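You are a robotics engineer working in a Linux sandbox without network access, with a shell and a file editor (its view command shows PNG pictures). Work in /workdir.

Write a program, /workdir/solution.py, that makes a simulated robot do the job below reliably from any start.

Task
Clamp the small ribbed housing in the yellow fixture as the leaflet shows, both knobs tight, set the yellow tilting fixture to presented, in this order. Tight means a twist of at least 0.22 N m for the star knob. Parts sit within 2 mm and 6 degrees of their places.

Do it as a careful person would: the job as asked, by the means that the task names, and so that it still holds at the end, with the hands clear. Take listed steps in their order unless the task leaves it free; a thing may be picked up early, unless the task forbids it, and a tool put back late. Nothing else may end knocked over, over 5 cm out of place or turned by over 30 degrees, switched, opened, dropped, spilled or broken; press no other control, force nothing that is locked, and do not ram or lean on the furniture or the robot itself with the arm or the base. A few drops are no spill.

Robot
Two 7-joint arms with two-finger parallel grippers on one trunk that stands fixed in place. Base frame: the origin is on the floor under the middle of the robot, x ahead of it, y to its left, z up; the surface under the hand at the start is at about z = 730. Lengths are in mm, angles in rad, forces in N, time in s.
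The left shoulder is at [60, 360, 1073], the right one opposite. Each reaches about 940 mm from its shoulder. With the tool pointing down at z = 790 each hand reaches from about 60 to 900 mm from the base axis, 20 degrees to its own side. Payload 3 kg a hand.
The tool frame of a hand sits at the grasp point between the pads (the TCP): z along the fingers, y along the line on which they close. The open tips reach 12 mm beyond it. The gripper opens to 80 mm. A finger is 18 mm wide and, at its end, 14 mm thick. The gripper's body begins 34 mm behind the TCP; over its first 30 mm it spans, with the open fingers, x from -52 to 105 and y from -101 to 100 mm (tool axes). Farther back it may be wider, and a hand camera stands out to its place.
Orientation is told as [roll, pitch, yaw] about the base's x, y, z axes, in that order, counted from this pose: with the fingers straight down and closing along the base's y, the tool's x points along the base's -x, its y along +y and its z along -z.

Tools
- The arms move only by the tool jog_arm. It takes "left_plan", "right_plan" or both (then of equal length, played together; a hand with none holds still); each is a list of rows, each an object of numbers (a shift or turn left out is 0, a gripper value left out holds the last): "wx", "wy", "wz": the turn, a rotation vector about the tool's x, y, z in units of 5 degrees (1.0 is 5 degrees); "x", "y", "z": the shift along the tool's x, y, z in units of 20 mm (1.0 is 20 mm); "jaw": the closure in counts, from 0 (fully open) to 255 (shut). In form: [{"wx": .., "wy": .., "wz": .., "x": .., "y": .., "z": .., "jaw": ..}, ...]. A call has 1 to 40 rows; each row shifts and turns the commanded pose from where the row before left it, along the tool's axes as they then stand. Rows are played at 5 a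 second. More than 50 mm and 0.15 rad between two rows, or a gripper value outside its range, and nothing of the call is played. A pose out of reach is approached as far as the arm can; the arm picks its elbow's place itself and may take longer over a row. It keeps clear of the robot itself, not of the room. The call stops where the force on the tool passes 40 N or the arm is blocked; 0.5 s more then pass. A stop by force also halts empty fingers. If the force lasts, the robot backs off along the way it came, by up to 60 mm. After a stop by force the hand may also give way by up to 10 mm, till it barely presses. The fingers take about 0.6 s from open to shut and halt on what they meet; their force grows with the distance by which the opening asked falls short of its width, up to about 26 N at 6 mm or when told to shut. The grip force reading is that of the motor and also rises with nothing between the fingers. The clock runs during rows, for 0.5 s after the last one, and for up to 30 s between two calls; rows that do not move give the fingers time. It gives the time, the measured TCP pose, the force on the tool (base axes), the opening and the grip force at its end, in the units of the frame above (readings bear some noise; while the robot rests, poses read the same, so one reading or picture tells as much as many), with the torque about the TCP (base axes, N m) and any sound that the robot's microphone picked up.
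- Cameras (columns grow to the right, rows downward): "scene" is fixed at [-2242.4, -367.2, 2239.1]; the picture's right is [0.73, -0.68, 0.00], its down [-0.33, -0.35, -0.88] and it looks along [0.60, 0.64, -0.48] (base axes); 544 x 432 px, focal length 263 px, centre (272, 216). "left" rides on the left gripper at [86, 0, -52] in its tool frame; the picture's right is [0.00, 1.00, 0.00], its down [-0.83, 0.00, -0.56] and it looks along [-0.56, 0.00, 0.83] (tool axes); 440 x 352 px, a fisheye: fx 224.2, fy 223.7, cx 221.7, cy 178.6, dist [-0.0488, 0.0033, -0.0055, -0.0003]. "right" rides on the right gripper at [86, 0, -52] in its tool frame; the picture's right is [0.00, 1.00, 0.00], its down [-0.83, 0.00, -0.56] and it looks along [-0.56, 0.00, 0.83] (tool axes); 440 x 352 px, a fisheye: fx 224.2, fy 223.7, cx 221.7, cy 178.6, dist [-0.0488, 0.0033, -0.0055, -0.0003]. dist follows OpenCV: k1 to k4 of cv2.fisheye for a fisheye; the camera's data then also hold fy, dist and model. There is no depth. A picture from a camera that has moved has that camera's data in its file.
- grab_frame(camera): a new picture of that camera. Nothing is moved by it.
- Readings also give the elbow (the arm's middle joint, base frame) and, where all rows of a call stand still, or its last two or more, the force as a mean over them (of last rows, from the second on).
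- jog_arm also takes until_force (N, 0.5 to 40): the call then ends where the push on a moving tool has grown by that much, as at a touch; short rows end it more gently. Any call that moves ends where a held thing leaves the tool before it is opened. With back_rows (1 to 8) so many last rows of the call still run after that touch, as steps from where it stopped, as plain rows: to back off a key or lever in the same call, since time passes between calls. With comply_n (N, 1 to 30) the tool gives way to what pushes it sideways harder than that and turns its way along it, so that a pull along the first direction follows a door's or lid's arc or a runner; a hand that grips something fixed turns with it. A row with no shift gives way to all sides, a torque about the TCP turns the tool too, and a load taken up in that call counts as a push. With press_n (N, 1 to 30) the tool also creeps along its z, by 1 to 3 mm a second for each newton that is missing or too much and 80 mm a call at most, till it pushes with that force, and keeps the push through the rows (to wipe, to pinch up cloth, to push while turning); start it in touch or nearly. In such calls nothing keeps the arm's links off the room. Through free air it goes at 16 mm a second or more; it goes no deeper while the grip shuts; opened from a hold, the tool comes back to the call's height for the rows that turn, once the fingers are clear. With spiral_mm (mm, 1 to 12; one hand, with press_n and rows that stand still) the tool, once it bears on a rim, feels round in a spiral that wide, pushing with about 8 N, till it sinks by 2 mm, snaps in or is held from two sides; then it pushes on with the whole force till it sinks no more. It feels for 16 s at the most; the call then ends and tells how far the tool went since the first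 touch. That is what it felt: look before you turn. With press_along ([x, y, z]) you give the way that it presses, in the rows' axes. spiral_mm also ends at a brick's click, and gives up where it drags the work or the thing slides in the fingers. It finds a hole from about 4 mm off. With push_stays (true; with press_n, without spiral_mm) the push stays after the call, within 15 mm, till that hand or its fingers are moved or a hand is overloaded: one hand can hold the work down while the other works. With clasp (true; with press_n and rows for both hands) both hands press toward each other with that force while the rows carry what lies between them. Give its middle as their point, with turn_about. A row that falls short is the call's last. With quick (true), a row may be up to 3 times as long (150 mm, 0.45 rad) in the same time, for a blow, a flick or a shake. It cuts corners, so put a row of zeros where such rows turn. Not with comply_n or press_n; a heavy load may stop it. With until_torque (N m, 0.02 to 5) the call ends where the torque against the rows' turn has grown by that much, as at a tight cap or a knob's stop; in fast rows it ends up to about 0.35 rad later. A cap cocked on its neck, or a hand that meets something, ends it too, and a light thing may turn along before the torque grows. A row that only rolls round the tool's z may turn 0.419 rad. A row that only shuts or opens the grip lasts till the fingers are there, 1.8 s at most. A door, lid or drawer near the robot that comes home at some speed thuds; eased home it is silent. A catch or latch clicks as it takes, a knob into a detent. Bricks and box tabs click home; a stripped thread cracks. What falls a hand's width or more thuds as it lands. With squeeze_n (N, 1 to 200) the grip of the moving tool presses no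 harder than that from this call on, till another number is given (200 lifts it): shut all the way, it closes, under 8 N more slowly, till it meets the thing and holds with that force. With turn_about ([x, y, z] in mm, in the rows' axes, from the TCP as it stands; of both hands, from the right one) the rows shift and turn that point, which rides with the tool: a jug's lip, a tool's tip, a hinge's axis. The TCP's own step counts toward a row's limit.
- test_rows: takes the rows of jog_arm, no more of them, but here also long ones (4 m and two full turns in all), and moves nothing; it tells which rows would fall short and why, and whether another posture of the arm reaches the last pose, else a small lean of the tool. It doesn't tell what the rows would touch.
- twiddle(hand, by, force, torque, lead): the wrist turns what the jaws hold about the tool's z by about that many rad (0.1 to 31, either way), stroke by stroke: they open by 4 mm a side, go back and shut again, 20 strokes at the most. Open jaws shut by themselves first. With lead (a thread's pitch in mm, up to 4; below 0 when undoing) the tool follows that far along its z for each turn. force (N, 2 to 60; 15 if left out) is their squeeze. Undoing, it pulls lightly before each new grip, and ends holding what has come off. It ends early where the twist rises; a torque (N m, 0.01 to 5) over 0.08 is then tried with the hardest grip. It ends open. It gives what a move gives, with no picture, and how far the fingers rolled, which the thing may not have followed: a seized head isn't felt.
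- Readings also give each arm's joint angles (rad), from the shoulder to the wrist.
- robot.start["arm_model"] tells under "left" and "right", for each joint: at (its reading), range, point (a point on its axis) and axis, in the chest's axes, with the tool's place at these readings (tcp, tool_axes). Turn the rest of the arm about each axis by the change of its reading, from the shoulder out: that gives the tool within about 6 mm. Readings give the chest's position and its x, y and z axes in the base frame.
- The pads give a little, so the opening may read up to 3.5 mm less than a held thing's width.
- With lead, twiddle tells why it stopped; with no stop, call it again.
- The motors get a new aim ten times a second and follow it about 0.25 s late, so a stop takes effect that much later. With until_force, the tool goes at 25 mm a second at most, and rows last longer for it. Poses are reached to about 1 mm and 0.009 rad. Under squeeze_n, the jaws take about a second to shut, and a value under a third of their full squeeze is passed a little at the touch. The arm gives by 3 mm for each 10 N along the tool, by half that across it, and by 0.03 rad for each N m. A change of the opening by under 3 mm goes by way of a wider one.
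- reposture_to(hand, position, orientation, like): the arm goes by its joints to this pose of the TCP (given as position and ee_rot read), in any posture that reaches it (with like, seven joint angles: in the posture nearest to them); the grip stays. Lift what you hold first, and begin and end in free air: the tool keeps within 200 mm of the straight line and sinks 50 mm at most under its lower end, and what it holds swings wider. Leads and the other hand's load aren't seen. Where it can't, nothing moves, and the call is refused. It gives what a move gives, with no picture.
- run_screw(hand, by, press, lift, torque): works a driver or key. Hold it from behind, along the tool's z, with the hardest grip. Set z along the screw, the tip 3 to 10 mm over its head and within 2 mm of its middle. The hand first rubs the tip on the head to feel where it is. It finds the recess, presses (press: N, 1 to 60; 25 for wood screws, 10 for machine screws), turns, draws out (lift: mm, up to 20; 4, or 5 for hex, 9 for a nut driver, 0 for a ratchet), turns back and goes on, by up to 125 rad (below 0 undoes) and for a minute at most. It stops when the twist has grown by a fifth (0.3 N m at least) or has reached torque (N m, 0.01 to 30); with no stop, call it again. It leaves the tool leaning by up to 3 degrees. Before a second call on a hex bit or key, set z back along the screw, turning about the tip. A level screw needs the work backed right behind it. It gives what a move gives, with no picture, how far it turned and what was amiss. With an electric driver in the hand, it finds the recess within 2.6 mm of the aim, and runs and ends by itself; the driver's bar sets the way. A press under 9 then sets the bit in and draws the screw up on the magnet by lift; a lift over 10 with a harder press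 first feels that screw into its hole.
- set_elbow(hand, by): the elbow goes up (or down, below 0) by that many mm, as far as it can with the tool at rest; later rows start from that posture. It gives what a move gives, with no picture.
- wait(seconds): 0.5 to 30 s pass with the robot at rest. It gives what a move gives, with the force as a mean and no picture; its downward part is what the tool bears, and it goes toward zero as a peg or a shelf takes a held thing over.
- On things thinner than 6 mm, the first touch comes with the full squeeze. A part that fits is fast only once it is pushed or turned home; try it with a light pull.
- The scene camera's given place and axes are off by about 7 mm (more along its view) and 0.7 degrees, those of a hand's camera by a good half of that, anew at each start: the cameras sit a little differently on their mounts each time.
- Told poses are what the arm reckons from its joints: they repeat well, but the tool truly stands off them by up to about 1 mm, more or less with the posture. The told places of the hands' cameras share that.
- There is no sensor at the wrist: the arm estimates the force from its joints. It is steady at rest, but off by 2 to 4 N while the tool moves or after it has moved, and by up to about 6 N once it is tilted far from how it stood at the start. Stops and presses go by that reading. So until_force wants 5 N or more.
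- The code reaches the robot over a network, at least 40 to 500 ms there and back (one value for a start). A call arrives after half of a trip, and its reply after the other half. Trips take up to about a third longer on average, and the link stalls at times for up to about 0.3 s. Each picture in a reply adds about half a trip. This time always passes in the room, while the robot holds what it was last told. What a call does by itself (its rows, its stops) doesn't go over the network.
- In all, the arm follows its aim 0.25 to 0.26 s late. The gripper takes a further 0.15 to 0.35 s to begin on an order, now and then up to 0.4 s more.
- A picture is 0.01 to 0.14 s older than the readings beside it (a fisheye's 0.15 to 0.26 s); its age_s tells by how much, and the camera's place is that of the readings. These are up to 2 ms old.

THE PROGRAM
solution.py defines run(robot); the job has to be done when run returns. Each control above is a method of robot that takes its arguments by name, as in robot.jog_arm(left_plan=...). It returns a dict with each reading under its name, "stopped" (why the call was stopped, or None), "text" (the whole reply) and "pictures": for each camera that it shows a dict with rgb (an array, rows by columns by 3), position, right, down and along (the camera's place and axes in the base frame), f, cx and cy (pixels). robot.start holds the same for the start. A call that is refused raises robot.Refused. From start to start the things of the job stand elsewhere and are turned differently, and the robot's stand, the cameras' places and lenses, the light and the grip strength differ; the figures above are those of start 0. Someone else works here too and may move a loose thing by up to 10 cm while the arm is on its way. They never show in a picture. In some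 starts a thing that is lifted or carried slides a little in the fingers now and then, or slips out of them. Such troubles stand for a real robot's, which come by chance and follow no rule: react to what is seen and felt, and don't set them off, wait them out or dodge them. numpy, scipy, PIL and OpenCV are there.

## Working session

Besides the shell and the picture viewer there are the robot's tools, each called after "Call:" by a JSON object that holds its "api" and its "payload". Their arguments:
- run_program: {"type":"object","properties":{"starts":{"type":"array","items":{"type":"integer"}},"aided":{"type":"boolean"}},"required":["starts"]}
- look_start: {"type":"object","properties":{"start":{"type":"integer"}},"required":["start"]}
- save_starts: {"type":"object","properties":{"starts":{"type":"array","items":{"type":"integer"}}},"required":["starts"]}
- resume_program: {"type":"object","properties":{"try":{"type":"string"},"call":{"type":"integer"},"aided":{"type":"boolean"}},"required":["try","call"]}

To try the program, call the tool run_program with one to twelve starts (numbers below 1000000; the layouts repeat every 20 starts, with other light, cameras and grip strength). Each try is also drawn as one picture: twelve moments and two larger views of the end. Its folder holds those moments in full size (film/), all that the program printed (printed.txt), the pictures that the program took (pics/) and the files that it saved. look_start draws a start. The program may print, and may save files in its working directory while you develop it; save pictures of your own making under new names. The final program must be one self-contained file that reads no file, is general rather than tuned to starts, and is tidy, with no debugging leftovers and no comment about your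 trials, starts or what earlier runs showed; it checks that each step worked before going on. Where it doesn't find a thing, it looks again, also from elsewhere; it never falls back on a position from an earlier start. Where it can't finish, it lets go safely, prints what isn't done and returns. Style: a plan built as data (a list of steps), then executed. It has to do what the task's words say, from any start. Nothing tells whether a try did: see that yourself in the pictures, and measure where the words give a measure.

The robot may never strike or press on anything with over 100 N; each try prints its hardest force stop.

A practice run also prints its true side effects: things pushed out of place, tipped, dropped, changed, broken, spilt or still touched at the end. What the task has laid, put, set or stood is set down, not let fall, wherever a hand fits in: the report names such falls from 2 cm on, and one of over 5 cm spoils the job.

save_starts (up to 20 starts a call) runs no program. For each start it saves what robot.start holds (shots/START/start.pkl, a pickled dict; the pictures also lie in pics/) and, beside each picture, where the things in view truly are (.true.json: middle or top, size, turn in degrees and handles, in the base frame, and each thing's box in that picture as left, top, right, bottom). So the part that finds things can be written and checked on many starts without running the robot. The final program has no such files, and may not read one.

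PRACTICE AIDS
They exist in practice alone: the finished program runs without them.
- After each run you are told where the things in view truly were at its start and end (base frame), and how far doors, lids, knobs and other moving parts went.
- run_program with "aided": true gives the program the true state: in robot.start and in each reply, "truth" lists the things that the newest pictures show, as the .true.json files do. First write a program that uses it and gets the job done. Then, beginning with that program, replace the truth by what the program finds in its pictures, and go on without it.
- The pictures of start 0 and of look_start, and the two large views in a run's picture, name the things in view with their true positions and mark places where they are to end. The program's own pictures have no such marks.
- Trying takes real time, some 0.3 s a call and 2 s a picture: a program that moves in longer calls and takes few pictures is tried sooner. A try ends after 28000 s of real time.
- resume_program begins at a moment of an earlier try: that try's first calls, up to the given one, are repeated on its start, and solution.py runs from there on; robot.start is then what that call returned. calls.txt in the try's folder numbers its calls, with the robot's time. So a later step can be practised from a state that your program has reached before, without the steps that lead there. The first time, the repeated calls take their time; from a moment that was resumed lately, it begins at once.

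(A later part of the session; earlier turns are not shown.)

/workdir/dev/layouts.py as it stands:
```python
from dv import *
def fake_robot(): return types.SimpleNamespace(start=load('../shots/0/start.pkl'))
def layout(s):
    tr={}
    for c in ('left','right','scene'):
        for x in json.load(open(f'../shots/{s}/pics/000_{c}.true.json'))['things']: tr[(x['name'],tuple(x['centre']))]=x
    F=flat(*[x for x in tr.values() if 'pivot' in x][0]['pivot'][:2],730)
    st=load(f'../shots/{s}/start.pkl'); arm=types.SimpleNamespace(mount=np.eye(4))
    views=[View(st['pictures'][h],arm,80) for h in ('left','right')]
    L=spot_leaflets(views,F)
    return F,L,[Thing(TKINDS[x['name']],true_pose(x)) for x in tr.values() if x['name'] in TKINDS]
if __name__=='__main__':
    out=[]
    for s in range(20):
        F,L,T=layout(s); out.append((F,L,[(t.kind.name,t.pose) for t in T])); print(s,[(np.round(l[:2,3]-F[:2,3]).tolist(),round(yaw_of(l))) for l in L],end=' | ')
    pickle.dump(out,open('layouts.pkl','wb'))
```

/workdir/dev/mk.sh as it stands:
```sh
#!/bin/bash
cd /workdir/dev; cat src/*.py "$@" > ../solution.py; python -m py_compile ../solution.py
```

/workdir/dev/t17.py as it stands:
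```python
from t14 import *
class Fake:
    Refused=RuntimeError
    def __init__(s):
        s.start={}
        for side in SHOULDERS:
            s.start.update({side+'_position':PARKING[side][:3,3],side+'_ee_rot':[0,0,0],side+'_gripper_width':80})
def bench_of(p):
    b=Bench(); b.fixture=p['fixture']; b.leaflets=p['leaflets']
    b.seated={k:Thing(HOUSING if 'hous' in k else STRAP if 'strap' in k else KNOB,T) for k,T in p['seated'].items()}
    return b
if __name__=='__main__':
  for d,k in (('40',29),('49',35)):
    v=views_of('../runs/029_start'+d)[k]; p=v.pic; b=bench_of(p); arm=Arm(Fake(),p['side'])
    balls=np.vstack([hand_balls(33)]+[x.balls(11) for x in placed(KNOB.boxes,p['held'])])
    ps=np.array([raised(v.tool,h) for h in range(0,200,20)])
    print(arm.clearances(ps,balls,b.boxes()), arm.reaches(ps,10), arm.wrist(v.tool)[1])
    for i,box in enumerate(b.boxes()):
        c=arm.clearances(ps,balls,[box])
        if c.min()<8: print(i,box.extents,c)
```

```bash
cd /workdir/dev; timeout 300 python t28.py 0 14 15; ./mk.sh; wc -l ../solution.py; grep -n -E "open\(|pickle|truth|import " ../solution.py; cp ../solution.py final_a.py
```

```text
0 l-0Sx:7.1 l-0:0.6 l-0:0.2 l-0:0.1 r-5:0.9 l15:1.7 3.2
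14 l-0Sx:7.0 l-0:0.6 l-0:0.2 l20Sx:11.0 l-0:0.1 l-0:0.0 r-0:0.1 6.4
15 l-0:0.6 l-0:0.2 l-0:0.4 l15:1.7 r23SD[-32, 55]:16.0 r5:2.1 11.6
2023 ../solution.py
6:import functools
7:import itertools
8:import math
9:from collections import Counter, namedtuple
11:import cv2
12:import numpy as np
13:from scipy.spatial.transform import Rotation
```

Call:
{"api": "run_program", "payload": {"starts": [200,201,202,203,204,205,206,207,209,211,217,218]}}

```text
start 200: the program ran to its end; ended at 1229 s after 601 calls; force stops 0; side effects: none; picture: runs/045_start200/film.png
truly, at the start (base frame, mm): small ribbed housing middle [715.0, 102.0, 752.0], turned -96.0 degrees; clamp strap middle [579.0, 356.0, 735.0], turned 88.0 degrees; clamp strap middle [708.0, 335.0, 735.0], turned 11.0 degrees; star knob middle [645.0, -130.0, 740.0], turned 92.0 degrees; star knob middle [721.0, -4.0, 740.0], turned -70.0 degrees; yellow tilting fixture middle [581.0, 68.0, 795.0], turned to -0.0 degrees (shut 0.0, open 40.0); wide bore plug middle [623.0, -353.0, 738.0], turned -90.0 degrees; oil seal middle [538.0, -353.0, 736.0], turned -90.0 degrees
truly, at the end (base frame, mm): small ribbed housing middle [569.0, 82.0, 809.0], turned -90.0 degrees; clamp strap middle [552.0, 2.0, 829.0], turned -90.0 degrees; clamp strap middle [551.0, 161.0, 829.0], turned -91.0 degrees; star knob middle [542.0, 162.0, 841.0], turned -27.0 degrees; star knob middle [542.0, 2.0, 841.0], turned -138.0 degrees; yellow tilting fixture middle [583.0, 68.0, 798.0], turned to 40.0 degrees (shut 0.0, open 40.0); oil seal middle [538.0, -353.0, 736.0], turned -90.0 degrees; wide bore plug middle [623.0, -353.0, 738.0], turned -90.0 degrees
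truly, parts that move: yellow tilting fixture turns from 0 (shut) to 40 (open) degrees: -0 at the start, -0 to 40 on the way, 40 at the end
  trouble: something slipped from the left hand
  trouble: something slipped from the left hand
  trouble: the left hand closed to 0 mm on the strap
Done: the housing is clamped and the fixture is presented.

start 201: the program ran to its end; ended at 2151 s after 852 calls; force stops 0; side effects: none; picture: runs/045_start201/film.png
truly, at the start (base frame, mm): small ribbed housing middle [422.0, 42.0, 752.0], turned 54.0 degrees; clamp strap middle [445.0, 290.0, 735.0], turned -160.0 degrees; clamp strap middle [707.0, 104.0, 735.0], turned 54.0 degrees; star knob middle [598.0, -306.0, 740.0], turned -58.0 degrees; star knob middle [652.0, -203.0, 740.0], turned -55.0 degrees; yellow tilting fixture middle [581.0, 18.0, 795.0], turned to -0.0 degrees (shut 0.0, open 40.0); oil seal middle [538.0, -403.0, 736.0], turned -90.0 degrees; wide bore plug middle [623.0, -403.0, 738.0], turned -90.0 degrees; leaflet middle [865.0, 148.0, 863.0], turned -85.0 degrees
truly, at the end (base frame, mm): small ribbed housing middle [578.0, 32.0, 812.0], turned -90.0 degrees; clamp strap middle [578.0, 112.0, 839.0], turned 89.0 degrees; clamp strap middle [579.0, -48.0, 839.0], turned -90.0 degrees; star knob middle [578.0, -48.0, 854.0], turned 7.0 degrees; star knob middle [578.0, 112.0, 854.0], turned -158.0 degrees; yellow tilting fixture middle [581.0, 18.0, 795.0], turned to -0.0 degrees (shut 0.0, open 40.0); oil seal middle [538.0, -403.0, 736.0], turned -90.0 degrees; wide bore plug middle [623.0, -403.0, 738.0], turned -90.0 degrees
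truly, parts that move: yellow tilting fixture turns from 0 (shut) to 40 (open) degrees: -0 at the start, -0 to 0.2 on the way, -0 at the end
  trouble: something slipped from the right hand
  trouble: the right knob does not come tight
  trouble: the right knob does not come tight
  trouble: the right knob does not come tight
  trouble: the right knob does not come tight
  trouble: the right knob does not come tight
  trouble: the right knob does not come tight
  trouble: the right knob does not come tight
Not done: try the right knob again; tilt the fixture to presented; take the hands away

start 202: the program ran to its end; ended at 1846 s after 699 calls; force stops 0; side effects: none; picture: runs/045_start202/film.png
truly, at the start (base frame, mm): small ribbed housing middle [724.0, 243.0, 752.0], turned 110.0 degrees; clamp strap middle [472.0, 127.0, 735.0], turned -126.0 degrees; clamp strap middle [751.0, -5.0, 735.0], turned 46.0 degrees; star knob middle [500.0, -62.0, 740.0], turned -30.0 degrees; star knob middle [597.0, -292.0, 740.0], turned -109.0 degrees; yellow tilting fixture middle [631.0, -32.0, 795.0], turned to -0.0 degrees (shut 0.0, open 40.0); oil seal middle [588.0, -453.0, 736.0], turned -90.0 degrees; wide bore plug middle [673.0, -453.0, 738.0], turned -90.0 degrees
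truly, at the end (base frame, mm): small ribbed housing middle [628.0, -19.0, 812.0], turned -90.0 degrees; clamp strap middle [628.0, 62.0, 840.0], turned 89.0 degrees; clamp strap middle [628.0, -99.0, 839.0], turned -91.0 degrees; star knob middle [628.0, 62.0, 855.0], turned -138.0 degrees; star knob middle [628.0, -98.0, 854.0], turned -121.0 degrees; yellow tilting fixture middle [631.0, -32.0, 795.0], turned to -0.0 degrees (shut 0.0, open 40.0); oil seal middle [588.0, -453.0, 736.0], turned -90.0 degrees; wide bore plug middle [673.0, -453.0, 738.0], turned -90.0 degrees
truly, parts that move: yellow tilting fixture turns from 0 (shut) to 40 (open) degrees: -0 at the start, -0 to 0.1 on the way, -0 at the end
  trouble: the left hand met something on its way down
  trouble: the right knob does not come tight
  trouble: the right knob does not come tight
  trouble: the right knob does not come tight
  trouble: the right knob does not come tight
  trouble: the right knob does not come tight
  trouble: the right knob does not come tight
Not done: tighten the right knob; tighten the left knob; try the right knob again; tilt the fixture to presented; take the hands away

start 203: the program ran to its end; ended at 774 s after 378 calls; force stops 0; side effects: none; picture: runs/045_start203/film.png
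truly, at the start (base frame, mm): small ribbed housing middle [788.0, 414.0, 752.0], turned -151.0 degrees; clamp strap middle [418.0, 212.0, 735.0], turned -6.0 degrees; clamp strap middle [504.0, 431.0, 735.0], turned 119.0 degrees; star knob middle [459.0, -73.0, 740.0], turned 7.0 degrees; star knob middle [575.0, -217.0, 740.0], turned 76.0 degrees; yellow tilting fixture middle [581.0, 68.0, 795.0], turned to -0.0 degrees (shut 0.0, open 40.0); leaflet middle [793.0, 114.0, 863.0], turned -76.0 degrees; wide bore plug middle [623.0, -353.0, 738.0], turned -90.0 degrees; oil seal middle [538.0, -353.0, 736.0], turned -90.0 degrees
truly, at the end (base frame, mm): small ribbed housing middle [569.0, 82.0, 809.0], turned -90.0 degrees; clamp strap middle [552.0, 2.0, 829.0], turned -91.0 degrees; clamp strap middle [551.0, 163.0, 829.0], turned 89.0 degrees; star knob middle [542.0, 162.0, 841.0], turned -71.0 degrees; star knob middle [542.0, 2.0, 841.0], turned -36.0 degrees; yellow tilting fixture middle [583.0, 68.0, 798.0], turned to 40.0 degrees (shut 0.0, open 40.0); oil seal middle [538.0, -353.0, 736.0], turned -90.0 degrees; wide bore plug middle [623.0, -353.0, 738.0], turned -90.0 degrees
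truly, parts that move: yellow tilting fixture turns from 0 (shut) to 40 (open) degrees: -0 at the start, -0 to 40 on the way, 40 at the end
Done: the housing is clamped and the fixture is presented.

start 204: the program ran to its end; ended at 843 s after 389 calls; force stops 0; side effects: none; picture: runs/045_start204/film.png
truly, at the start (base frame, mm): small ribbed housing middle [408.0, 135.0, 752.0], turned 145.0 degrees; clamp strap middle [592.0, 279.0, 735.0], turned 168.0 degrees; clamp strap middle [652.0, 216.0, 735.0], turned 104.0 degrees; star knob middle [618.0, -264.0, 740.0], turned 173.0 degrees; star knob middle [475.0, -122.0, 740.0], turned 143.0 degrees; yellow tilting fixture middle [631.0, -32.0, 795.0], turned to -0.0 degrees (shut 0.0, open 40.0); leaflet middle [845.0, 24.0, 863.0], turned -97.0 degrees
truly, at the end (base frame, mm): small ribbed housing middle [619.0, -18.0, 809.0], turned -90.0 degrees; clamp strap middle [601.0, 62.0, 829.0], turned -90.0 degrees; clamp strap middle [602.0, -98.0, 829.0], turned 89.0 degrees; star knob middle [592.0, -98.0, 841.0], turned 63.0 degrees; star knob middle [592.0, 62.0, 841.0], turned 96.0 degrees; yellow tilting fixture middle [633.0, -32.0, 798.0], turned to 40.0 degrees (shut 0.0, open 40.0); oil seal middle [588.0, -453.0, 736.0], turned -90.0 degrees; wide bore plug middle [673.0, -453.0, 738.0], turned -90.0 degrees
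truly, parts that move: yellow tilting fixture turns from 0 (shut) to 40 (open) degrees: -0 at the start, -0 to 40 on the way, 40 at the end
Done: the housing is clamped and the fixture is presented.

start 205: the program ran to its end; ended at 860 s after 436 calls; force stops 0; side effects: none; picture: runs/045_start205/film.png
truly, at the start (base frame, mm): small ribbed housing middle [531.0, 229.0, 752.0], turned -135.0 degrees; clamp strap middle [648.0, 262.0, 735.0], turned 115.0 degrees; clamp strap middle [821.0, 54.0, 735.0], turned 36.0 degrees; star knob middle [533.0, -123.0, 740.0], turned 164.0 degrees; star knob middle [742.0, -249.0, 740.0], turned 132.0 degrees; yellow tilting fixture middle [681.0, -32.0, 795.0], turned to -0.0 degrees (shut 0.0, open 40.0)
truly, at the end (base frame, mm): small ribbed housing middle [669.0, -18.0, 809.0], turned -90.0 degrees; clamp strap middle [651.0, 61.0, 829.0], turned 89.0 degrees; clamp strap middle [652.0, -98.0, 830.0], turned 90.0 degrees; star knob middle [642.0, 62.0, 841.0], turned 49.0 degrees; star knob middle [642.0, -98.0, 841.0], turned -42.0 degrees; yellow tilting fixture middle [683.0, -32.0, 798.0], turned to 40.0 degrees (shut 0.0, open 40.0); oil seal middle [638.0, -453.0, 736.0], turned -90.0 degrees
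truly, parts that move: yellow tilting fixture turns from 0 (shut) to 40 (open) degrees: -0 at the start, -0 to 40 on the way, 40 at the end
Done: the housing is clamped and the fixture is presented.

start 206: the program ran to its end; ended at 825 s after 441 calls; force stops 0; side effects: none; picture: runs/045_start206/film.png
truly, at the start (base frame, mm): small ribbed housing middle [476.0, 304.0, 752.0], turned 157.0 degrees; clamp strap middle [757.0, 147.0, 735.0], turned -95.0 degrees; clamp strap middle [668.0, 285.0, 735.0], turned 61.0 degrees; star knob middle [633.0, -191.0, 740.0], turned 128.0 degrees; star knob middle [445.0, -93.0, 740.0], turned 47.0 degrees; yellow tilting fixture middle [631.0, 18.0, 795.0], turned to -0.0 degrees (shut 0.0, open 40.0)
truly, at the end (base frame, mm): small ribbed housing middle [619.0, 32.0, 809.0], turned -90.0 degrees; clamp strap middle [602.0, -48.0, 830.0], turned -91.0 degrees; clamp strap middle [601.0, 112.0, 829.0], turned -91.0 degrees; star knob middle [592.0, -48.0, 841.0], turned 40.0 degrees; star knob middle [592.0, 112.0, 841.0], turned 14.0 degrees; yellow tilting fixture middle [633.0, 18.0, 798.0], turned to 40.0 degrees (shut 0.0, open 40.0); oil seal middle [588.0, -403.0, 736.0], turned -90.0 degrees; wide bore plug middle [673.0, -403.0, 738.0], turned -90.0 degrees
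truly, parts that move: yellow tilting fixture turns from 0 (shut) to 40 (open) degrees: -0 at the start, -0 to 40 on the way, 40 at the end
  trouble: the right arm finds no way to its goal
Done: the housing is clamped and the fixture is presented.

start 207: the program ran to its end; ended at 673 s after 372 calls; force stops 0; side effects: none; picture: runs/045_start207/film.png
truly, at the start (base frame, mm): small ribbed housing middle [605.0, 391.0, 752.0], turned -53.0 degrees; clamp strap middle [738.0, 368.0, 735.0], turned 125.0 degrees; clamp strap middle [785.0, 134.0, 735.0], turned 90.0 degrees; star knob middle [760.0, -102.0, 740.0], turned -10.0 degrees; star knob middle [379.0, 48.0, 740.0], turned 46.0 degrees; yellow tilting fixture middle [631.0, 68.0, 795.0], turned to -0.0 degrees (shut 0.0, open 40.0); oil seal middle [588.0, -353.0, 736.0], turned -90.0 degrees; wide bore plug middle [673.0, -353.0, 738.0], turned -90.0 degrees
truly, at the end (base frame, mm): small ribbed housing middle [619.0, 82.0, 808.0], turned -90.0 degrees; clamp strap middle [602.0, 162.0, 829.0], turned 90.0 degrees; clamp strap middle [602.0, 2.0, 830.0], turned 90.0 degrees; star knob middle [592.0, 2.0, 841.0], turned 62.0 degrees; star knob middle [592.0, 162.0, 841.0], turned -172.0 degrees; yellow tilting fixture middle [633.0, 68.0, 798.0], turned to 40.0 degrees (shut 0.0, open 40.0); oil seal middle [588.0, -353.0, 736.0], turned -90.0 degrees; wide bore plug middle [673.0, -353.0, 738.0], turned -90.0 degrees
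truly, parts that move: yellow tilting fixture turns from 0 (shut) to 40 (open) degrees: -0 at the start, -0 to 40 on the way, 40 at the end
Done: the housing is clamped and the fixture is presented.

start 209: the program ran to its end; ended at 678 s after 367 calls; force stops 0; side effects: none; picture: runs/045_start209/film.png
truly, at the start (base frame, mm): small ribbed housing middle [735.0, 403.0, 752.0], turned 69.0 degrees; clamp strap middle [742.0, 165.0, 735.0], turned -57.0 degrees; clamp strap middle [508.0, 286.0, 735.0], turned 152.0 degrees; star knob middle [659.0, -132.0, 740.0], turned -21.0 degrees; star knob middle [494.0, -17.0, 740.0], turned 52.0 degrees; yellow tilting fixture middle [631.0, 68.0, 795.0], turned to -0.0 degrees (shut 0.0, open 40.0); oil seal middle [588.0, -353.0, 736.0], turned -90.0 degrees; leaflet middle [916.0, 204.0, 863.0], turned -92.0 degrees
truly, at the end (base frame, mm): small ribbed housing middle [619.0, 82.0, 809.0], turned -90.0 degrees; clamp strap middle [602.0, 3.0, 830.0], turned -90.0 degrees; clamp strap middle [601.0, 163.0, 829.0], turned 89.0 degrees; star knob middle [592.0, 2.0, 841.0], turned -132.0 degrees; star knob middle [592.0, 162.0, 841.0], turned -10.0 degrees; yellow tilting fixture middle [633.0, 68.0, 798.0], turned to 39.9 degrees (shut 0.0, open 40.0); oil seal middle [588.0, -353.0, 736.0], turned -90.0 degrees; wide bore plug middle [673.0, -353.0, 738.0], turned -90.0 degrees
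truly, parts that move: yellow tilting fixture turns from 0 (shut) to 40 (open) degrees: -0 at the start, -0 to 39.9 on the way, 39.9 at the end
Done: the housing is clamped and the fixture is presented.

start 211: the program ran to its end; ended at 590 s after 341 calls; force stops 0; side effects: none; picture: runs/045_start211/film.png
truly, at the start (base frame, mm): small ribbed housing middle [636.0, 367.0, 752.0], turned -75.0 degrees; clamp strap middle [806.0, 435.0, 735.0], turned 27.0 degrees; clamp strap middle [472.0, 177.0, 735.0], turned 53.0 degrees; star knob middle [500.0, 70.0, 740.0], turned -34.0 degrees; star knob middle [536.0, -136.0, 740.0], turned -39.0 degrees; yellow tilting fixture middle [681.0, 68.0, 795.0], turned to -0.0 degrees (shut 0.0, open 40.0)
truly, at the end (base frame, mm): small ribbed housing middle [669.0, 82.0, 809.0], turned -90.0 degrees; clamp strap middle [652.0, 2.0, 830.0], turned -90.0 degrees; clamp strap middle [652.0, 162.0, 829.0], turned -90.0 degrees; star knob middle [642.0, 162.0, 841.0], turned -145.0 degrees; star knob middle [642.0, 2.0, 841.0], turned -140.0 degrees; yellow tilting fixture middle [683.0, 68.0, 798.0], turned to 40.0 degrees (shut 0.0, open 40.0); oil seal middle [638.0, -353.0, 736.0], turned -90.0 degrees
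truly, parts that move: yellow tilting fixture turns from 0 (shut) to 40 (open) degrees: -0 at the start, -0 to 40 on the way, 40 at the end
Done: the housing is clamped and the fixture is presented.

start 217: the program ran to its end; ended at 1032 s after 571 calls; force stops 0; side effects: none; picture: runs/045_start217/film.png
truly, at the start (base frame, mm): small ribbed housing middle [391.0, 287.0, 752.0], turned -63.0 degrees; clamp strap middle [610.0, 400.0, 735.0], turned 144.0 degrees; clamp strap middle [692.0, 235.0, 735.0], turned -81.0 degrees; star knob middle [579.0, -136.0, 740.0], turned 149.0 degrees; star knob middle [717.0, 12.0, 740.0], turned 114.0 degrees; yellow tilting fixture middle [581.0, 68.0, 795.0], turned to -0.0 degrees (shut 0.0, open 40.0); wide bore plug middle [623.0, -353.0, 738.0], turned -90.0 degrees; oil seal middle [538.0, -353.0, 736.0], turned -90.0 degrees
truly, at the end (base frame, mm): small ribbed housing middle [569.0, 82.0, 809.0], turned -90.0 degrees; clamp strap middle [551.0, 162.0, 829.0], turned 90.0 degrees; clamp strap middle [552.0, 2.0, 829.0], turned 89.0 degrees; star knob middle [542.0, 162.0, 841.0], turned 109.0 degrees; star knob middle [542.0, 2.0, 841.0], turned 67.0 degrees; yellow tilting fixture middle [583.0, 68.0, 798.0], turned to 40.0 degrees (shut 0.0, open 40.0); oil seal middle [538.0, -353.0, 736.0], turned -90.0 degrees; wide bore plug middle [623.0, -353.0, 738.0], turned -90.0 degrees
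truly, parts that move: yellow tilting fixture turns from 0 (shut) to 40 (open) degrees: -0 at the start, -0 to 40 on the way, 40 at the end
  trouble: something slipped from the left hand
  trouble: the left arm finds no way to its goal
Done: the housing is clamped and the fixture is presented.

start 218: the program ran to its end; ended at 754 s after 404 calls; force stops 0; side effects: none; picture: runs/045_start218/film.png
truly, at the start (base frame, mm): small ribbed housing middle [413.0, 165.0, 752.0], turned 7.0 degrees; clamp strap middle [733.0, 224.0, 735.0], turned 75.0 degrees; clamp strap middle [622.0, 277.0, 735.0], turned 47.0 degrees; star knob middle [742.0, 46.0, 740.0], turned -44.0 degrees; star knob middle [594.0, -238.0, 740.0], turned -50.0 degrees; yellow tilting fixture middle [631.0, 18.0, 795.0], turned to -0.0 degrees (shut 0.0, open 40.0); oil seal middle [588.0, -403.0, 736.0], turned -90.0 degrees
truly, at the end (base frame, mm): small ribbed housing middle [619.0, 32.0, 809.0], turned -90.0 degrees; clamp strap middle [602.0, -48.0, 830.0], turned -90.0 degrees; clamp strap middle [602.0, 112.0, 829.0], turned -90.0 degrees; star knob middle [592.0, -48.0, 841.0], turned 79.0 degrees; star knob middle [592.0, 112.0, 841.0], turned -119.0 degrees; yellow tilting fixture middle [633.0, 18.0, 798.0], turned to 40.0 degrees (shut 0.0, open 40.0); oil seal middle [588.0, -403.0, 736.0], turned -90.0 degrees; wide bore plug middle [673.0, -403.0, 738.0], turned -90.0 degrees
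truly, parts that move: yellow tilting fixture turns from 0 (shut) to 40 (open) degrees: -0 at the start, -0 to 40 on the way, 40 at the end
  trouble: something slipped from the left hand
Done: the housing is clamped and the fixture is presented.
```

```bash
cd /workdir; ls; ls dev dev/src; wc -l dev/src/*
```

```text
__pycache__
dev
pics
runs
shots
solution.py
start0
dev:
a.png
b.png
ba.py
c.png
c1.py
c2.py
c3.py
c4.py
c5.py
dv.py
e1.py
e10.py
e11.py
e2.py
e3.py
e4.py
e5.py
e6.py
e7.py
e8.py
e9.py
ed.py
final_a.py
g1.py
g2.py
g3.py
geo.py
grp0.png
grp1.png
grp2.png
grp3.png
held.pkl
hooks.py
layouts.pkl
layouts.py
lib.py
mk.sh
mods.py
o1.txt
o16.txt
off6L.npy
res.py
show.py
src
src_v1
src_v2
src_v3
src_v4
t1.py
t10.py
t11.py
t12.py
t13.py
t14.py
t15.py
t16.py
t17.py
t18.py
t19.py
t2.py
t20.py
t21.py
t22.py
t23.py
t24.py
t25.py
t26.py
t27.py
t28.py
t29.py
t3.py
t30.py
t31.py
t32.py
t33.py
t34.py
t35.py
t36.py
t37.py
t38.py
t39.py
t4.py
t40.py
t41.py
t42.py
t43.py
t44.py
t45.py
t46.py
t47.py
t5.py
t6.py
t7.py
t8.py
t9.py
x1.py
x2.py
x3.py

dev/src:
10_base.py
20_models.py
25_parts.py
30_view.py
40_find.py
50_arm.py
60_grasp.py
70_bench.py
80_job.py
90_plan.py
  212 dev/src/10_base.py
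  115 dev/src/20_models.py
  165 dev/src/25_parts.py
  144 dev/src/30_view.py
  272 dev/src/40_find.py
  296 dev/src/50_arm.py
  259 dev/src/60_grasp.py
   85 dev/src/70_bench.py
  433 dev/src/80_job.py
   42 dev/src/90_plan.py
 2023 total
```

```bash
cd /workdir; cat dev/src/80_job.py; cat dev/src/90_plan.py
```

```text
# ---------------------------------------------------------------- the job

PARKING = {"left": tool_at(480, 440, 1120), "right": tool_at(480, -440, 1120)}
SURVEY_REACH, MOST_ATTEMPTS = 520.0, 14
KNOB_OPENING, KNOB_GRIP, LONGEST_STROKE = 52.0, KNOB_TIGHT + 21.0, 210.0
TURNS_TO_CONTACT = (KNOB_STARTED - KNOB_TIGHT) / THREAD_PITCH
# Torques to try in turn, each for so many turns at most; weak fingers slip before the first.
TIGHTENING = ((0.48, 1.6), (0.38, 0.8), (0.3, 0.8))


class Job:
    """The steps of the job. Each raises Trouble if it fails, and can then be tried again."""

    def __init__(self, robot):
        self.arms = [Arm(robot, side) for side in SHOULDERS]
        self.bench = Bench()
        self.load = None
        self.touched = None
        self.calibrated = set()
        self.rounds = 0
        self.attempts, self.turns = Counter(), Counter()
        self.tilt = 0.0

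    # ------------------------------------------------------------ moving about

    def move(self, arm, goal, width=None, then=()):
        """Go round all that is known to a pose, setting the jaws on the way."""
        balls = [hand_balls(round(arm.width)), hand_balls(round(width or arm.width))]
        if self.load and self.load.arm is arm:
            balls += [box.balls(11) for box in placed(self.load.thing.kind.boxes, self.load.held)]
        balls, boxes = np.vstack(balls), self.bench.boxes()
        way = route(arm, arm.pose, goal, balls, boxes)
        if way is None or not arm.could_follow([*way, *then]):
            raise Trouble(f"the {arm.side} arm finds no way to its goal")

        def leg(end):
            cramped = arm.clearances(arm.path([arm.pose, end], 10.0), balls, boxes).min() < CRAMPED
            arm.go(end, **(dict(step=5, until_force=1.5 * TOUCH) if cramped else {}))

        first, halfway, last, _ = way
        leg(first)
        if width is not None and abs(arm.width - width) > 2:
            arm.set_jaws(width)
        across = arm.path([arm.pose, halfway, last])
        for index in range(1, len(across), 10):
            if min(box.distance(arm.read("elbow")) for box in boxes) < ELBOW_ROOM:
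                arm.raise_elbow()
            arm.go(*across[index:index + 10])
        if arm.clearances([goal, *then], np.empty((0, 4)), boxes).min() < FAR:
            arm.raise_elbow()
        leg(goal)

    def park(self, but=None):
        for arm in self.arms:
            if arm is not but and apart(arm.pose, PARKING[arm.side])[0] > 20:
                self.move(arm, PARKING[arm.side])

    def hover(self, arm, pose, width=None, height=HOVER):
        """Come to rest over a pose; if the arm cannot, it shuns that pose from then on."""
        self.park(but=arm)
        try:
            self.move(arm, raised(pose, height), width, [pose])
        except Slip:
            raise
        except Trouble:
            arm.shunned.append(pose)
            raise

    def descend(self, arm, pose):
        if arm.feel(pose) > 3:
            arm.shunned.append(pose)
            raise Trouble(f"the {arm.side} hand met something on its way down")

    def let_go(self, arm):
        arm.set_jaws(release_width(arm.width))
        self.load = None
        arm.go(raised(arm.pose, HOVER), step=15)

    def recover(self):
        """After a trouble: set down what is held, let go of what is fixed, and look round."""
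        if self.load and self.load.arm.width > 3:
            self.lay_aside()
        self.load = None
        for arm in self.arms:
            if arm.width > 3 and arm.read("gripper_force") > 8:
                arm.set_jaws(release_width(arm.width))
        if self.touched:
            grasp, self.touched = self.touched, None
            self.look_for(grasp.arm, grasp.thing.kind, grasp.arm.pose)

    def give_up(self):
        """Lower what is still held on to whatever lies below it, and take the hands away."""
        if self.load:
            arm = self.load.arm
            arm.feel(raised(arm.pose, TABLE - arm.pose[2, 3]))
            self.let_go(arm)
        self.park()

    # ------------------------------------------------------------ looking about

    def looks_from(self, arm, poses):
        """Pictures from those of some poses that the arm can come to."""
        self.park(but=arm)
        views = []
        for pose in map(arm.drawn_in, poses):
            if (arm.clearances([pose], hand_balls(FULLY_OPEN), self.bench.boxes())[0] > 5
                    and succeeds(self.move, arm, pose, FULLY_OPEN)):
                views.append(arm.look())
        return views

    def overviews(self, arm):
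        """Poses high over the arm's half of the table; they differ from round to round."""
        side = np.sign(arm.shoulder[1])
        x, z, pitch = ((0, 320, 25), (-130, 270, 20), (10, 250, 10))[self.rounds % 3]
        return [self.bench.fixture @ tool_at(x, side * y, z, 0, pitch) for y in (290, 50)]

    def find_fixture(self):
        views = [View(arm.robot.start["pictures"][arm.side], arm, arm.width) for arm in self.arms]
        for arm, y in itertools.product(self.arms, (400, 150)):
            if spot_fixture(views) is None:
                arm.go(tool_at(560, np.sign(arm.shoulder[1]) * y, 1150, 0, 10))
                views.append(arm.look())
        self.bench.fixture = spot_fixture(views)
        if self.bench.fixture is None:
            raise Trouble("the fixture is not to be seen")
        self.bench.leaflets = spot_leaflets(views, self.bench.fixture)

    def calibrate(self, arm, views):
        """Learn how an arm's camera sits on its mount. Returns the pictures taken for it."""
        side, fixture = np.sign(arm.shoulder[1]), self.bench.fixture
        places = ((-10, 165, 0), (0, 215, side * 55), (0, 215, -side * 90))
        close = self.looks_from(arm, [fixture @ tool_at(x, 0, z, yaw) for x, z, yaw in places])
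        mount, fixture, support = fit_cameras(views + close, fixture)
        if support < 0.6 or len(views + close) < 4:
            raise Trouble(f"the {arm.side} camera's pictures do not fit the fixture")
        arm.mount, self.bench.fixture = mount, fixture
        self.calibrated.add(arm)
        return close

    def survey(self):
        """Look over the whole table with both hands. Returns the pictures."""
        bench, views = self.bench, []
        arms = sorted(self.arms, key=lambda arm: -apart(arm.pose, PARKING[arm.side])[0])
        tours = [(arm, self.overviews(arm)) for arm in arms]
        self.rounds += 1
        for arm, poses in tours:
            own = self.looks_from(arm, poses)
            views += own if arm in self.calibrated else own + self.calibrate(arm, own)
        bench.leaflets = spot_leaflets(views, bench.fixture) or bench.leaflets
        bench.loose = [thing for thing in bench.loose if thing.kind.righting]
        bench.notice(views, bench.fixture, SURVEY_REACH)
        return views

    def examine(self, kind, views, around, reach):
        """While a part is missing, look closely at what else the pictures show on the table."""
        bench, chart = self.bench, Chart.around(around, reach, 2.0)
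        for spot in strangers(views, chart, bench.fixture, bench.boxes(), radius_of(kind)):
            if bench.lacks(kind):
                arm = min(self.arms, key=lambda arm: np.linalg.norm(arm.shoulder - spot))
                close = self.looks_from(arm, viewpoints(arm, spot, bench.boxes()))
                thing = identify(close, kind.name, spot, bench.boxes())
                bench.loose += [thing] if thing else []

    def look_for(self, arm, kind, place):
        """Look round a place for a part that has gone astray there."""
        above = [tool_at(*place[:2, 3], TABLE + height, yaw, 20)
                 for height, yaw in ((210, 0), (300, -np.sign(arm.shoulder[1]) * 60))]
        self.examine(kind, self.looks_from(arm, above), place, 200)

    # ------------------------------------------------------------ handling parts

    def install(self, seat):
        """Bring a part to its seat, by way of a better place on the table if need be."""
        while seat.name not in self.bench.seated:
            self.attempts[seat.name] += 1
            if self.attempts[seat.name] > MOST_ATTEMPTS:
                raise Trouble(f"{seat.name} has not come to its seat")
            if self.bench.lacks(seat.kind):
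                self.examine(seat.kind, self.survey(), self.bench.fixture, SURVEY_REACH)
            carry = easiest_carry(self.arms, self.bench, seat)
            if carry is None:
                self.bench.loose = []
                for arm in self.arms:
                    arm.shunned.clear()
                raise Trouble(f"no {seat.kind.name} is in sight and within reach")
            grasp = self.approach(carry)
            if grasp is None:
                continue
            if len(carry.trail):
                self.drag(grasp, carry.trail)
            else:
                self.take(grasp)
                place = carry.destination @ inverse(carry.grasp.held) @ grasp.held
                if carry.seated:
                    self.insert(seat, place)
                else:
                    self.lay_down(place, shove=True)
            self.touched = None

    def approach(self, carry):
        """Hover over a part and look. Returns the grasp on it as seen, or None to plan anew."""
        grasp, arm, planned = carry.grasp, carry.grasp.arm, carry.grasp.thing
        self.hover(arm, tool_pose(grasp), grasp.opening)
        thing = self.bench.look_again(arm.look(), planned)
        if thing is None:
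            if self.bench.lacks(planned.kind):
                self.look_for(arm, planned.kind, planned.pose)
            return None
        if len(carry.trail):
            unmoved = distance_between(thing.pose, planned.pose) < 3
            return grasp._replace(thing=thing) if unmoved else None
        pose = thing.pose @ inverse(grasp.held)
        if thing.kind is KNOB:
            pose = shifted(tool_pose(grasp), (thing.pose - planned.pose)[:3, 3])
        room = arm.clearances(arm.path([raised(pose, HOVER), pose], 15.0),
                              hand_balls(grasp.opening), self.bench.boxes(without=thing))
        if room.min() < 0.5 or not arm.reaches(pose, slack=10.0):
            return None
        return grasp._replace(thing=thing, held=inverse(pose) @ thing.pose)

    def touch(self, grasp):
        """Note that a part is about to be disturbed, so that its place is no longer known."""
        self.bench.forget(grasp.thing)
        self.touched = grasp

    def drag(self, grasp, trail):
        """Draw a part along the table with a fingertip, from the hover."""
        arm = grasp.arm
        self.touch(grasp)
        self.descend(arm, raised(trail[0], 5))
        arm.feel(raised(trail[0], -9), step=3)
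        depth = arm.measured()[2, 3] - trail[0, 2, 3] - DRAG_PRESS
        if depth < -5 - DRAG_PRESS:
            arm.shunned.append(trail[0])
            raise Trouble(f"the {arm.side} fingertip misses the {grasp.thing.kind.name}")
        arm.glide(*raised(trail, depth), until_force=3 * TOUCH)
        arm.go(raised(arm.pose, HOVER), step=15)
        self.look_for(arm, grasp.thing.kind, arm.pose)

    def take(self, grasp):
        """Grip a part from the hover, and lift it."""
        arm, pose, name = grasp.arm, tool_pose(grasp), grasp.thing.kind.name
        self.touch(grasp)
        arm.go(raised(pose, HOVER - 8))
        self.descend(arm, pose)
        width = arm.set_jaws(0)
        if not (-5 < width - grasp.grip.width < 2.5 if grasp.grip.square else width > 6):
            arm.shunned.append(pose)
            raise Trouble(f"the {arm.side} hand closed to {width:.0f} mm on the {name}")
        self.load = grasp
        arm.go(raised(pose, HOVER), step=15)

    def measure_load(self):
        """See how the part sits in the fingers. Returns the picture."""
        arm, kind = self.load.arm, self.load.thing.kind
        view = arm.look()
        if arm.play([{}]) or arm.width < 3:
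            raise Slip(f"the {kind.name} slipped from the {arm.side} hand")
        held, fit = fit_in_hand(view, kind, self.load.held)
        if fit.support < 0.3:
            raise Trouble(f"the {kind.name} sits oddly in the {arm.side} hand")
        self.load = self.load._replace(held=held)
        return view

    def lay_down(self, place, shove=False):
        """Set the held part on the table; a fallen one may then be shoved over."""
        arm, kind = self.load.arm, self.load.thing.kind
        pose = place @ inverse(self.load.held)
        self.hover(arm, pose)
        if arm.feel(raised(pose, -8)) > 28:
            arm.shunned.append(pose)
            raise Trouble(f"the place for the {kind.name} is not free")
        if shove and kind.righting and kind.righting.shove:
            arm.set_jaws(kind.righting.opening)
            self.load = None
            shifts = apply(flat(0, 0, 0, yaw_of(place)), [(0, *yz) for yz in kind.righting.shove])
            arm.go(*(shifted(arm.pose, shift + UP) for shift in shifts), step=5)
        self.let_go(arm)
        if kind.righting:
            self.look_for(arm, kind, place)
        else:
            self.bench.notice([arm.look()], place, 150)

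    def lay_aside(self):
        """Set the held part down on a free spot or, failing that, where it came from."""
        boxes = self.bench.boxes()
        spots = free_spots(self.bench.fixture, boxes)[:8]
        places = [flat(*spot, yaw) for spot in spots for yaw in range(0, 360, 30)]
        ways = carries([self.load], places, boxes, False, 1) if places else []
        if not (ways and succeeds(self.lay_down, ways[0].destination)) and self.load:
            self.lay_down(flat(*self.load.thing.pose[:2, 3], TABLE, yaw_of(self.load.thing.pose)))

    def aim(self, seat, place):
        """Bring the held part just over its seat, by sight. Returns its seated pose as seen."""
        arm, in_fixture = self.load.arm, inverse(self.bench.fixture) @ place
        for _ in range(3):
            view = self.measure_load()
            carried = arm.pose @ self.load.held
            place = self.bench.fixture_in(view, [Thing(seat.kind, carried)]) @ in_fixture
            if seat.kind is KNOB:
                place = place @ flat(0, 0, 0, yaw_of(inverse(place) @ carried))
            distance, angle = apart(carried, raised(place, seat.lead + 6))
            arm.go(raised(place, seat.lead + 6) @ inverse(self.load.held), step=10)
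            if distance < 1.5 and angle < 1.5:
                break
        return place

    def insert(self, seat, place):
        """Carry the held part to its seat, slide it home and let go; retake it if it sits badly."""
        arm = self.load.arm
        self.measure_load()
        self.hover(arm, place @ inverse(self.load.held), height=seat.lead + 16)
        for _ in range(3):
            seen = self.aim(seat, place)
            if arm.slide_on(seen @ inverse(self.load.held)):
                break
            arm.go(raised(seen, seat.lead + 10) @ inverse(self.load.held), step=10)
        else:
            raise Trouble(f"{seat.name} does not slide home")
        grasp = self.load._replace(thing=Thing(seat.kind, arm.pose @ self.load.held))
        origin = self.load.thing
        self.let_go(arm)
        if not self.sits(arm, seat, flat(*place[:3, 3], yaw_of(seen))):
            self.hover(arm, tool_pose(grasp), release_width(grasp.grip.width))
            self.take(grasp)
            self.load = self.load._replace(thing=origin)
            raise Trouble(f"{seat.name} does not sit as it should")

    def sits(self, arm, seat, place):
        """Whether a part is seen on its seat, from where the hand is or else from other sides."""
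        if not self.bench.shows_seated(arm.look(), Thing(seat.kind, place)):
            poses = [tool_at(*place[:2, 3], TABLE + 210, yaw) for yaw in (-40, 40)]
            if not any(self.bench.shows_seated(view, Thing(seat.kind, place))
                       for view in self.looks_from(arm, poses)):
                return False
        self.bench.seated[seat.name] = Thing(seat.kind, place)
        return True

    # ------------------------------------------------------------ turning the knobs

    def free_yaws(self, seat):
        """The arm that can turn a knob in the longest strokes, and its range of yaw there."""
        x, y, _ = apply(self.bench.fixture, seat.place)
        yaws = np.arange(-240, 241, 5)
        poses = np.array([tool_at(x, y, TABLE + KNOB_GRIP, yaw) for yaw in yaws])
        ranges = []
        for arm in self.arms:
            free = approach_gaps(arm, poses, KNOB_OPENING, self.bench.fixed()) >= 6
            for is_free, group in itertools.groupby(zip(free, yaws), key=lambda pair: pair[0]):
                run = [yaw for _, yaw in group]
                if is_free:
                    middle = poses[np.searchsorted(yaws, np.median(run))]
                    merit = min(run[-1] - run[0], LONGEST_STROKE) - arm.stretch(middle) / 10
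                    ranges.append((merit, arm, run[0], run[-1]))
        if not ranges:
            raise Trouble(f"no hand has room to turn {seat.name}")
        _, arm, low, high = max(ranges, key=lambda entry: entry[0])
        spare = max(high - low - LONGEST_STROKE, 0) / 2
        return arm, low + spare, high - spare

    def wind(self, seat, goal, torque, rate):
        """Turn a knob clockwise, stroke by stroke, till it has made so many turns in all.

        Ends sooner, and then returns True, if a fresh grip cannot move it on with this torque.
        """
        arm, low, high = self.free_yaws(seat)
        over = flat(*seat.place[:2], 0)
        pose = tool_at(*(self.bench.fixture @ over)[:2, 3], TABLE + KNOB_GRIP, high)
        self.hover(arm, pose, KNOB_OPENING, 30)
        error = (self.bench.fixture_in(arm.look()) - self.bench.fixture) @ over
        self.descend(arm, shifted(pose, error[:3, 3]))
        firm = False
        for _ in range(60):
            left = 360 * (goal - self.turns[seat.name])
            if firm or left < 10:
                break
            arm.roll(arm.coordinates(arm.pose)[6] - high, 20, jaws=KNOB_OPENING)
            if abs(arm.set_jaws(0) - 32) > 5:
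                del self.bench.seated[seat.name], self.turns[seat.name]
                raise Trouble(f"the {arm.side} hand does not find {seat.name}")
            stopped = arm.roll(min(high - low, left), rate, until_torque=torque)
            turned = high - arm.coordinates(arm.pose)[6]
            self.turns[seat.name] += turned / 360
            firm = "torque" in (stopped or "") and turned < 10
        self.let_go(arm)
        return firm

    def run_down(self, seat):
        """Screw a knob down nearly to its strap; put it on again if it has come off."""
        self.install(seat)
        self.wind(seat, TURNS_TO_CONTACT - 0.3, 0.35, 20)

    def tighten(self, seat):
        """Turn a knob till it withstands the torque, and see that it has come down."""
        if seat.name not in self.bench.seated:
            self.run_down(seat)
        if not any(self.wind(seat, self.turns[seat.name] + turns, torque, 4)
                   for torque, turns in TIGHTENING):
            raise Trouble(f"{seat.name} does not come tight")
        place = self.bench.fixture @ flat(*seat.place[:2], KNOB_TIGHT)
        if not self.sits(self.free_yaws(seat)[0], seat, place):
            raise Trouble(f"{seat.name} is not seen down on its strap")

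    # ------------------------------------------------------------ tilting

    def present(self):
        """Pull the lever toward the robot, up to its stop."""
        fixture = self.bench.fixture

        def on_lever(angle, lean, back=0):
            handle = fixture @ lever(angle)
            return handle @ tool_at(0, 0, LEVER_GRIP, 0, lean) @ frame((0, 0, -back))

        arm = min(self.arms, key=lambda arm: arm.stretch(on_lever(0, 0)))
        lean = next((lean for lean in (-10, -20, -30)
                     if arm.reaches(on_lever(self.tilt, lean, HOVER), slack=-15.0)), -40)
        arc = [on_lever(angle, lean) for angle in np.linspace(self.tilt, LEVER_TRAVEL, 17)]
        self.park(but=arm)
        self.move(arm, on_lever(self.tilt, lean, HOVER), 50, arc)
        self.descend(arm, arc[0])
        if abs(arm.set_jaws(0) - 22) > 4:
            raise Trouble(f"the {arm.side} hand does not find the lever")
        arm.go(*arc[1:])
        arm.glide(on_lever(LEVER_TRAVEL + 2, lean), step=2, until_force=TOUCH)
        arm.set_jaws(50)
        arm.go(on_lever(LEVER_TRAVEL, lean, 85), step=15)
        arm.go(raised(arm.pose, 80))
        views = self.looks_from(arm, [fixture @ tool_at(-90, y, 290, 0, 5) for y in (-60, 30)])
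        self.tilt = tilt_seen(views, fixture)
        if self.tilt < LEVER_TRAVEL - 3:
            raise Trouble(f"the fixture is tilted by only {self.tilt:.0f} degrees")


# ---------------------------------------------------------------- the plan

Step = namedtuple("Step", "text action arguments", defaults=[()])
TRIES = 6

PLAN = [
    Step("find the fixture", Job.find_fixture),
    Step("look over the table", Job.survey),
    Step("set the housing on its pins", Job.install, [ON_PINS]),
    Step("lay the left strap", Job.install, [LEFT_STRAP]),
    Step("lay the right strap", Job.install, [RIGHT_STRAP]),
    Step("put on the left knob", Job.install, [LEFT_KNOB]),
    Step("run the left knob down", Job.run_down, [LEFT_KNOB]),
    Step("put on the right knob", Job.install, [RIGHT_KNOB]),
    Step("run the right knob down", Job.run_down, [RIGHT_KNOB]),
    Step("tighten the right knob", Job.tighten, [RIGHT_KNOB]),
    Step("tighten the left knob", Job.tighten, [LEFT_KNOB]),
    Step("try the right knob again", Job.tighten, [RIGHT_KNOB]),
    Step("tilt the fixture to presented", Job.present),
    Step("take the hands away", Job.park),
]


def carry_out(job, step):
    """Try a step till it works, putting things in order after each failure."""
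    for _ in range(TRIES):
        if succeeds(step.action, job, *step.arguments):
            return True
        for _ in range(TRIES):
            if succeeds(job.recover):
                break
    return False


def run(robot):
    job = Job(robot)
    for number, step in enumerate(PLAN):
        if not carry_out(job, step):
            succeeds(job.give_up)
            print("Not done:", "; ".join(step.text for step in PLAN[number:]))
            return
    print("Done: the housing is clamped and the fixture is presented.")
```

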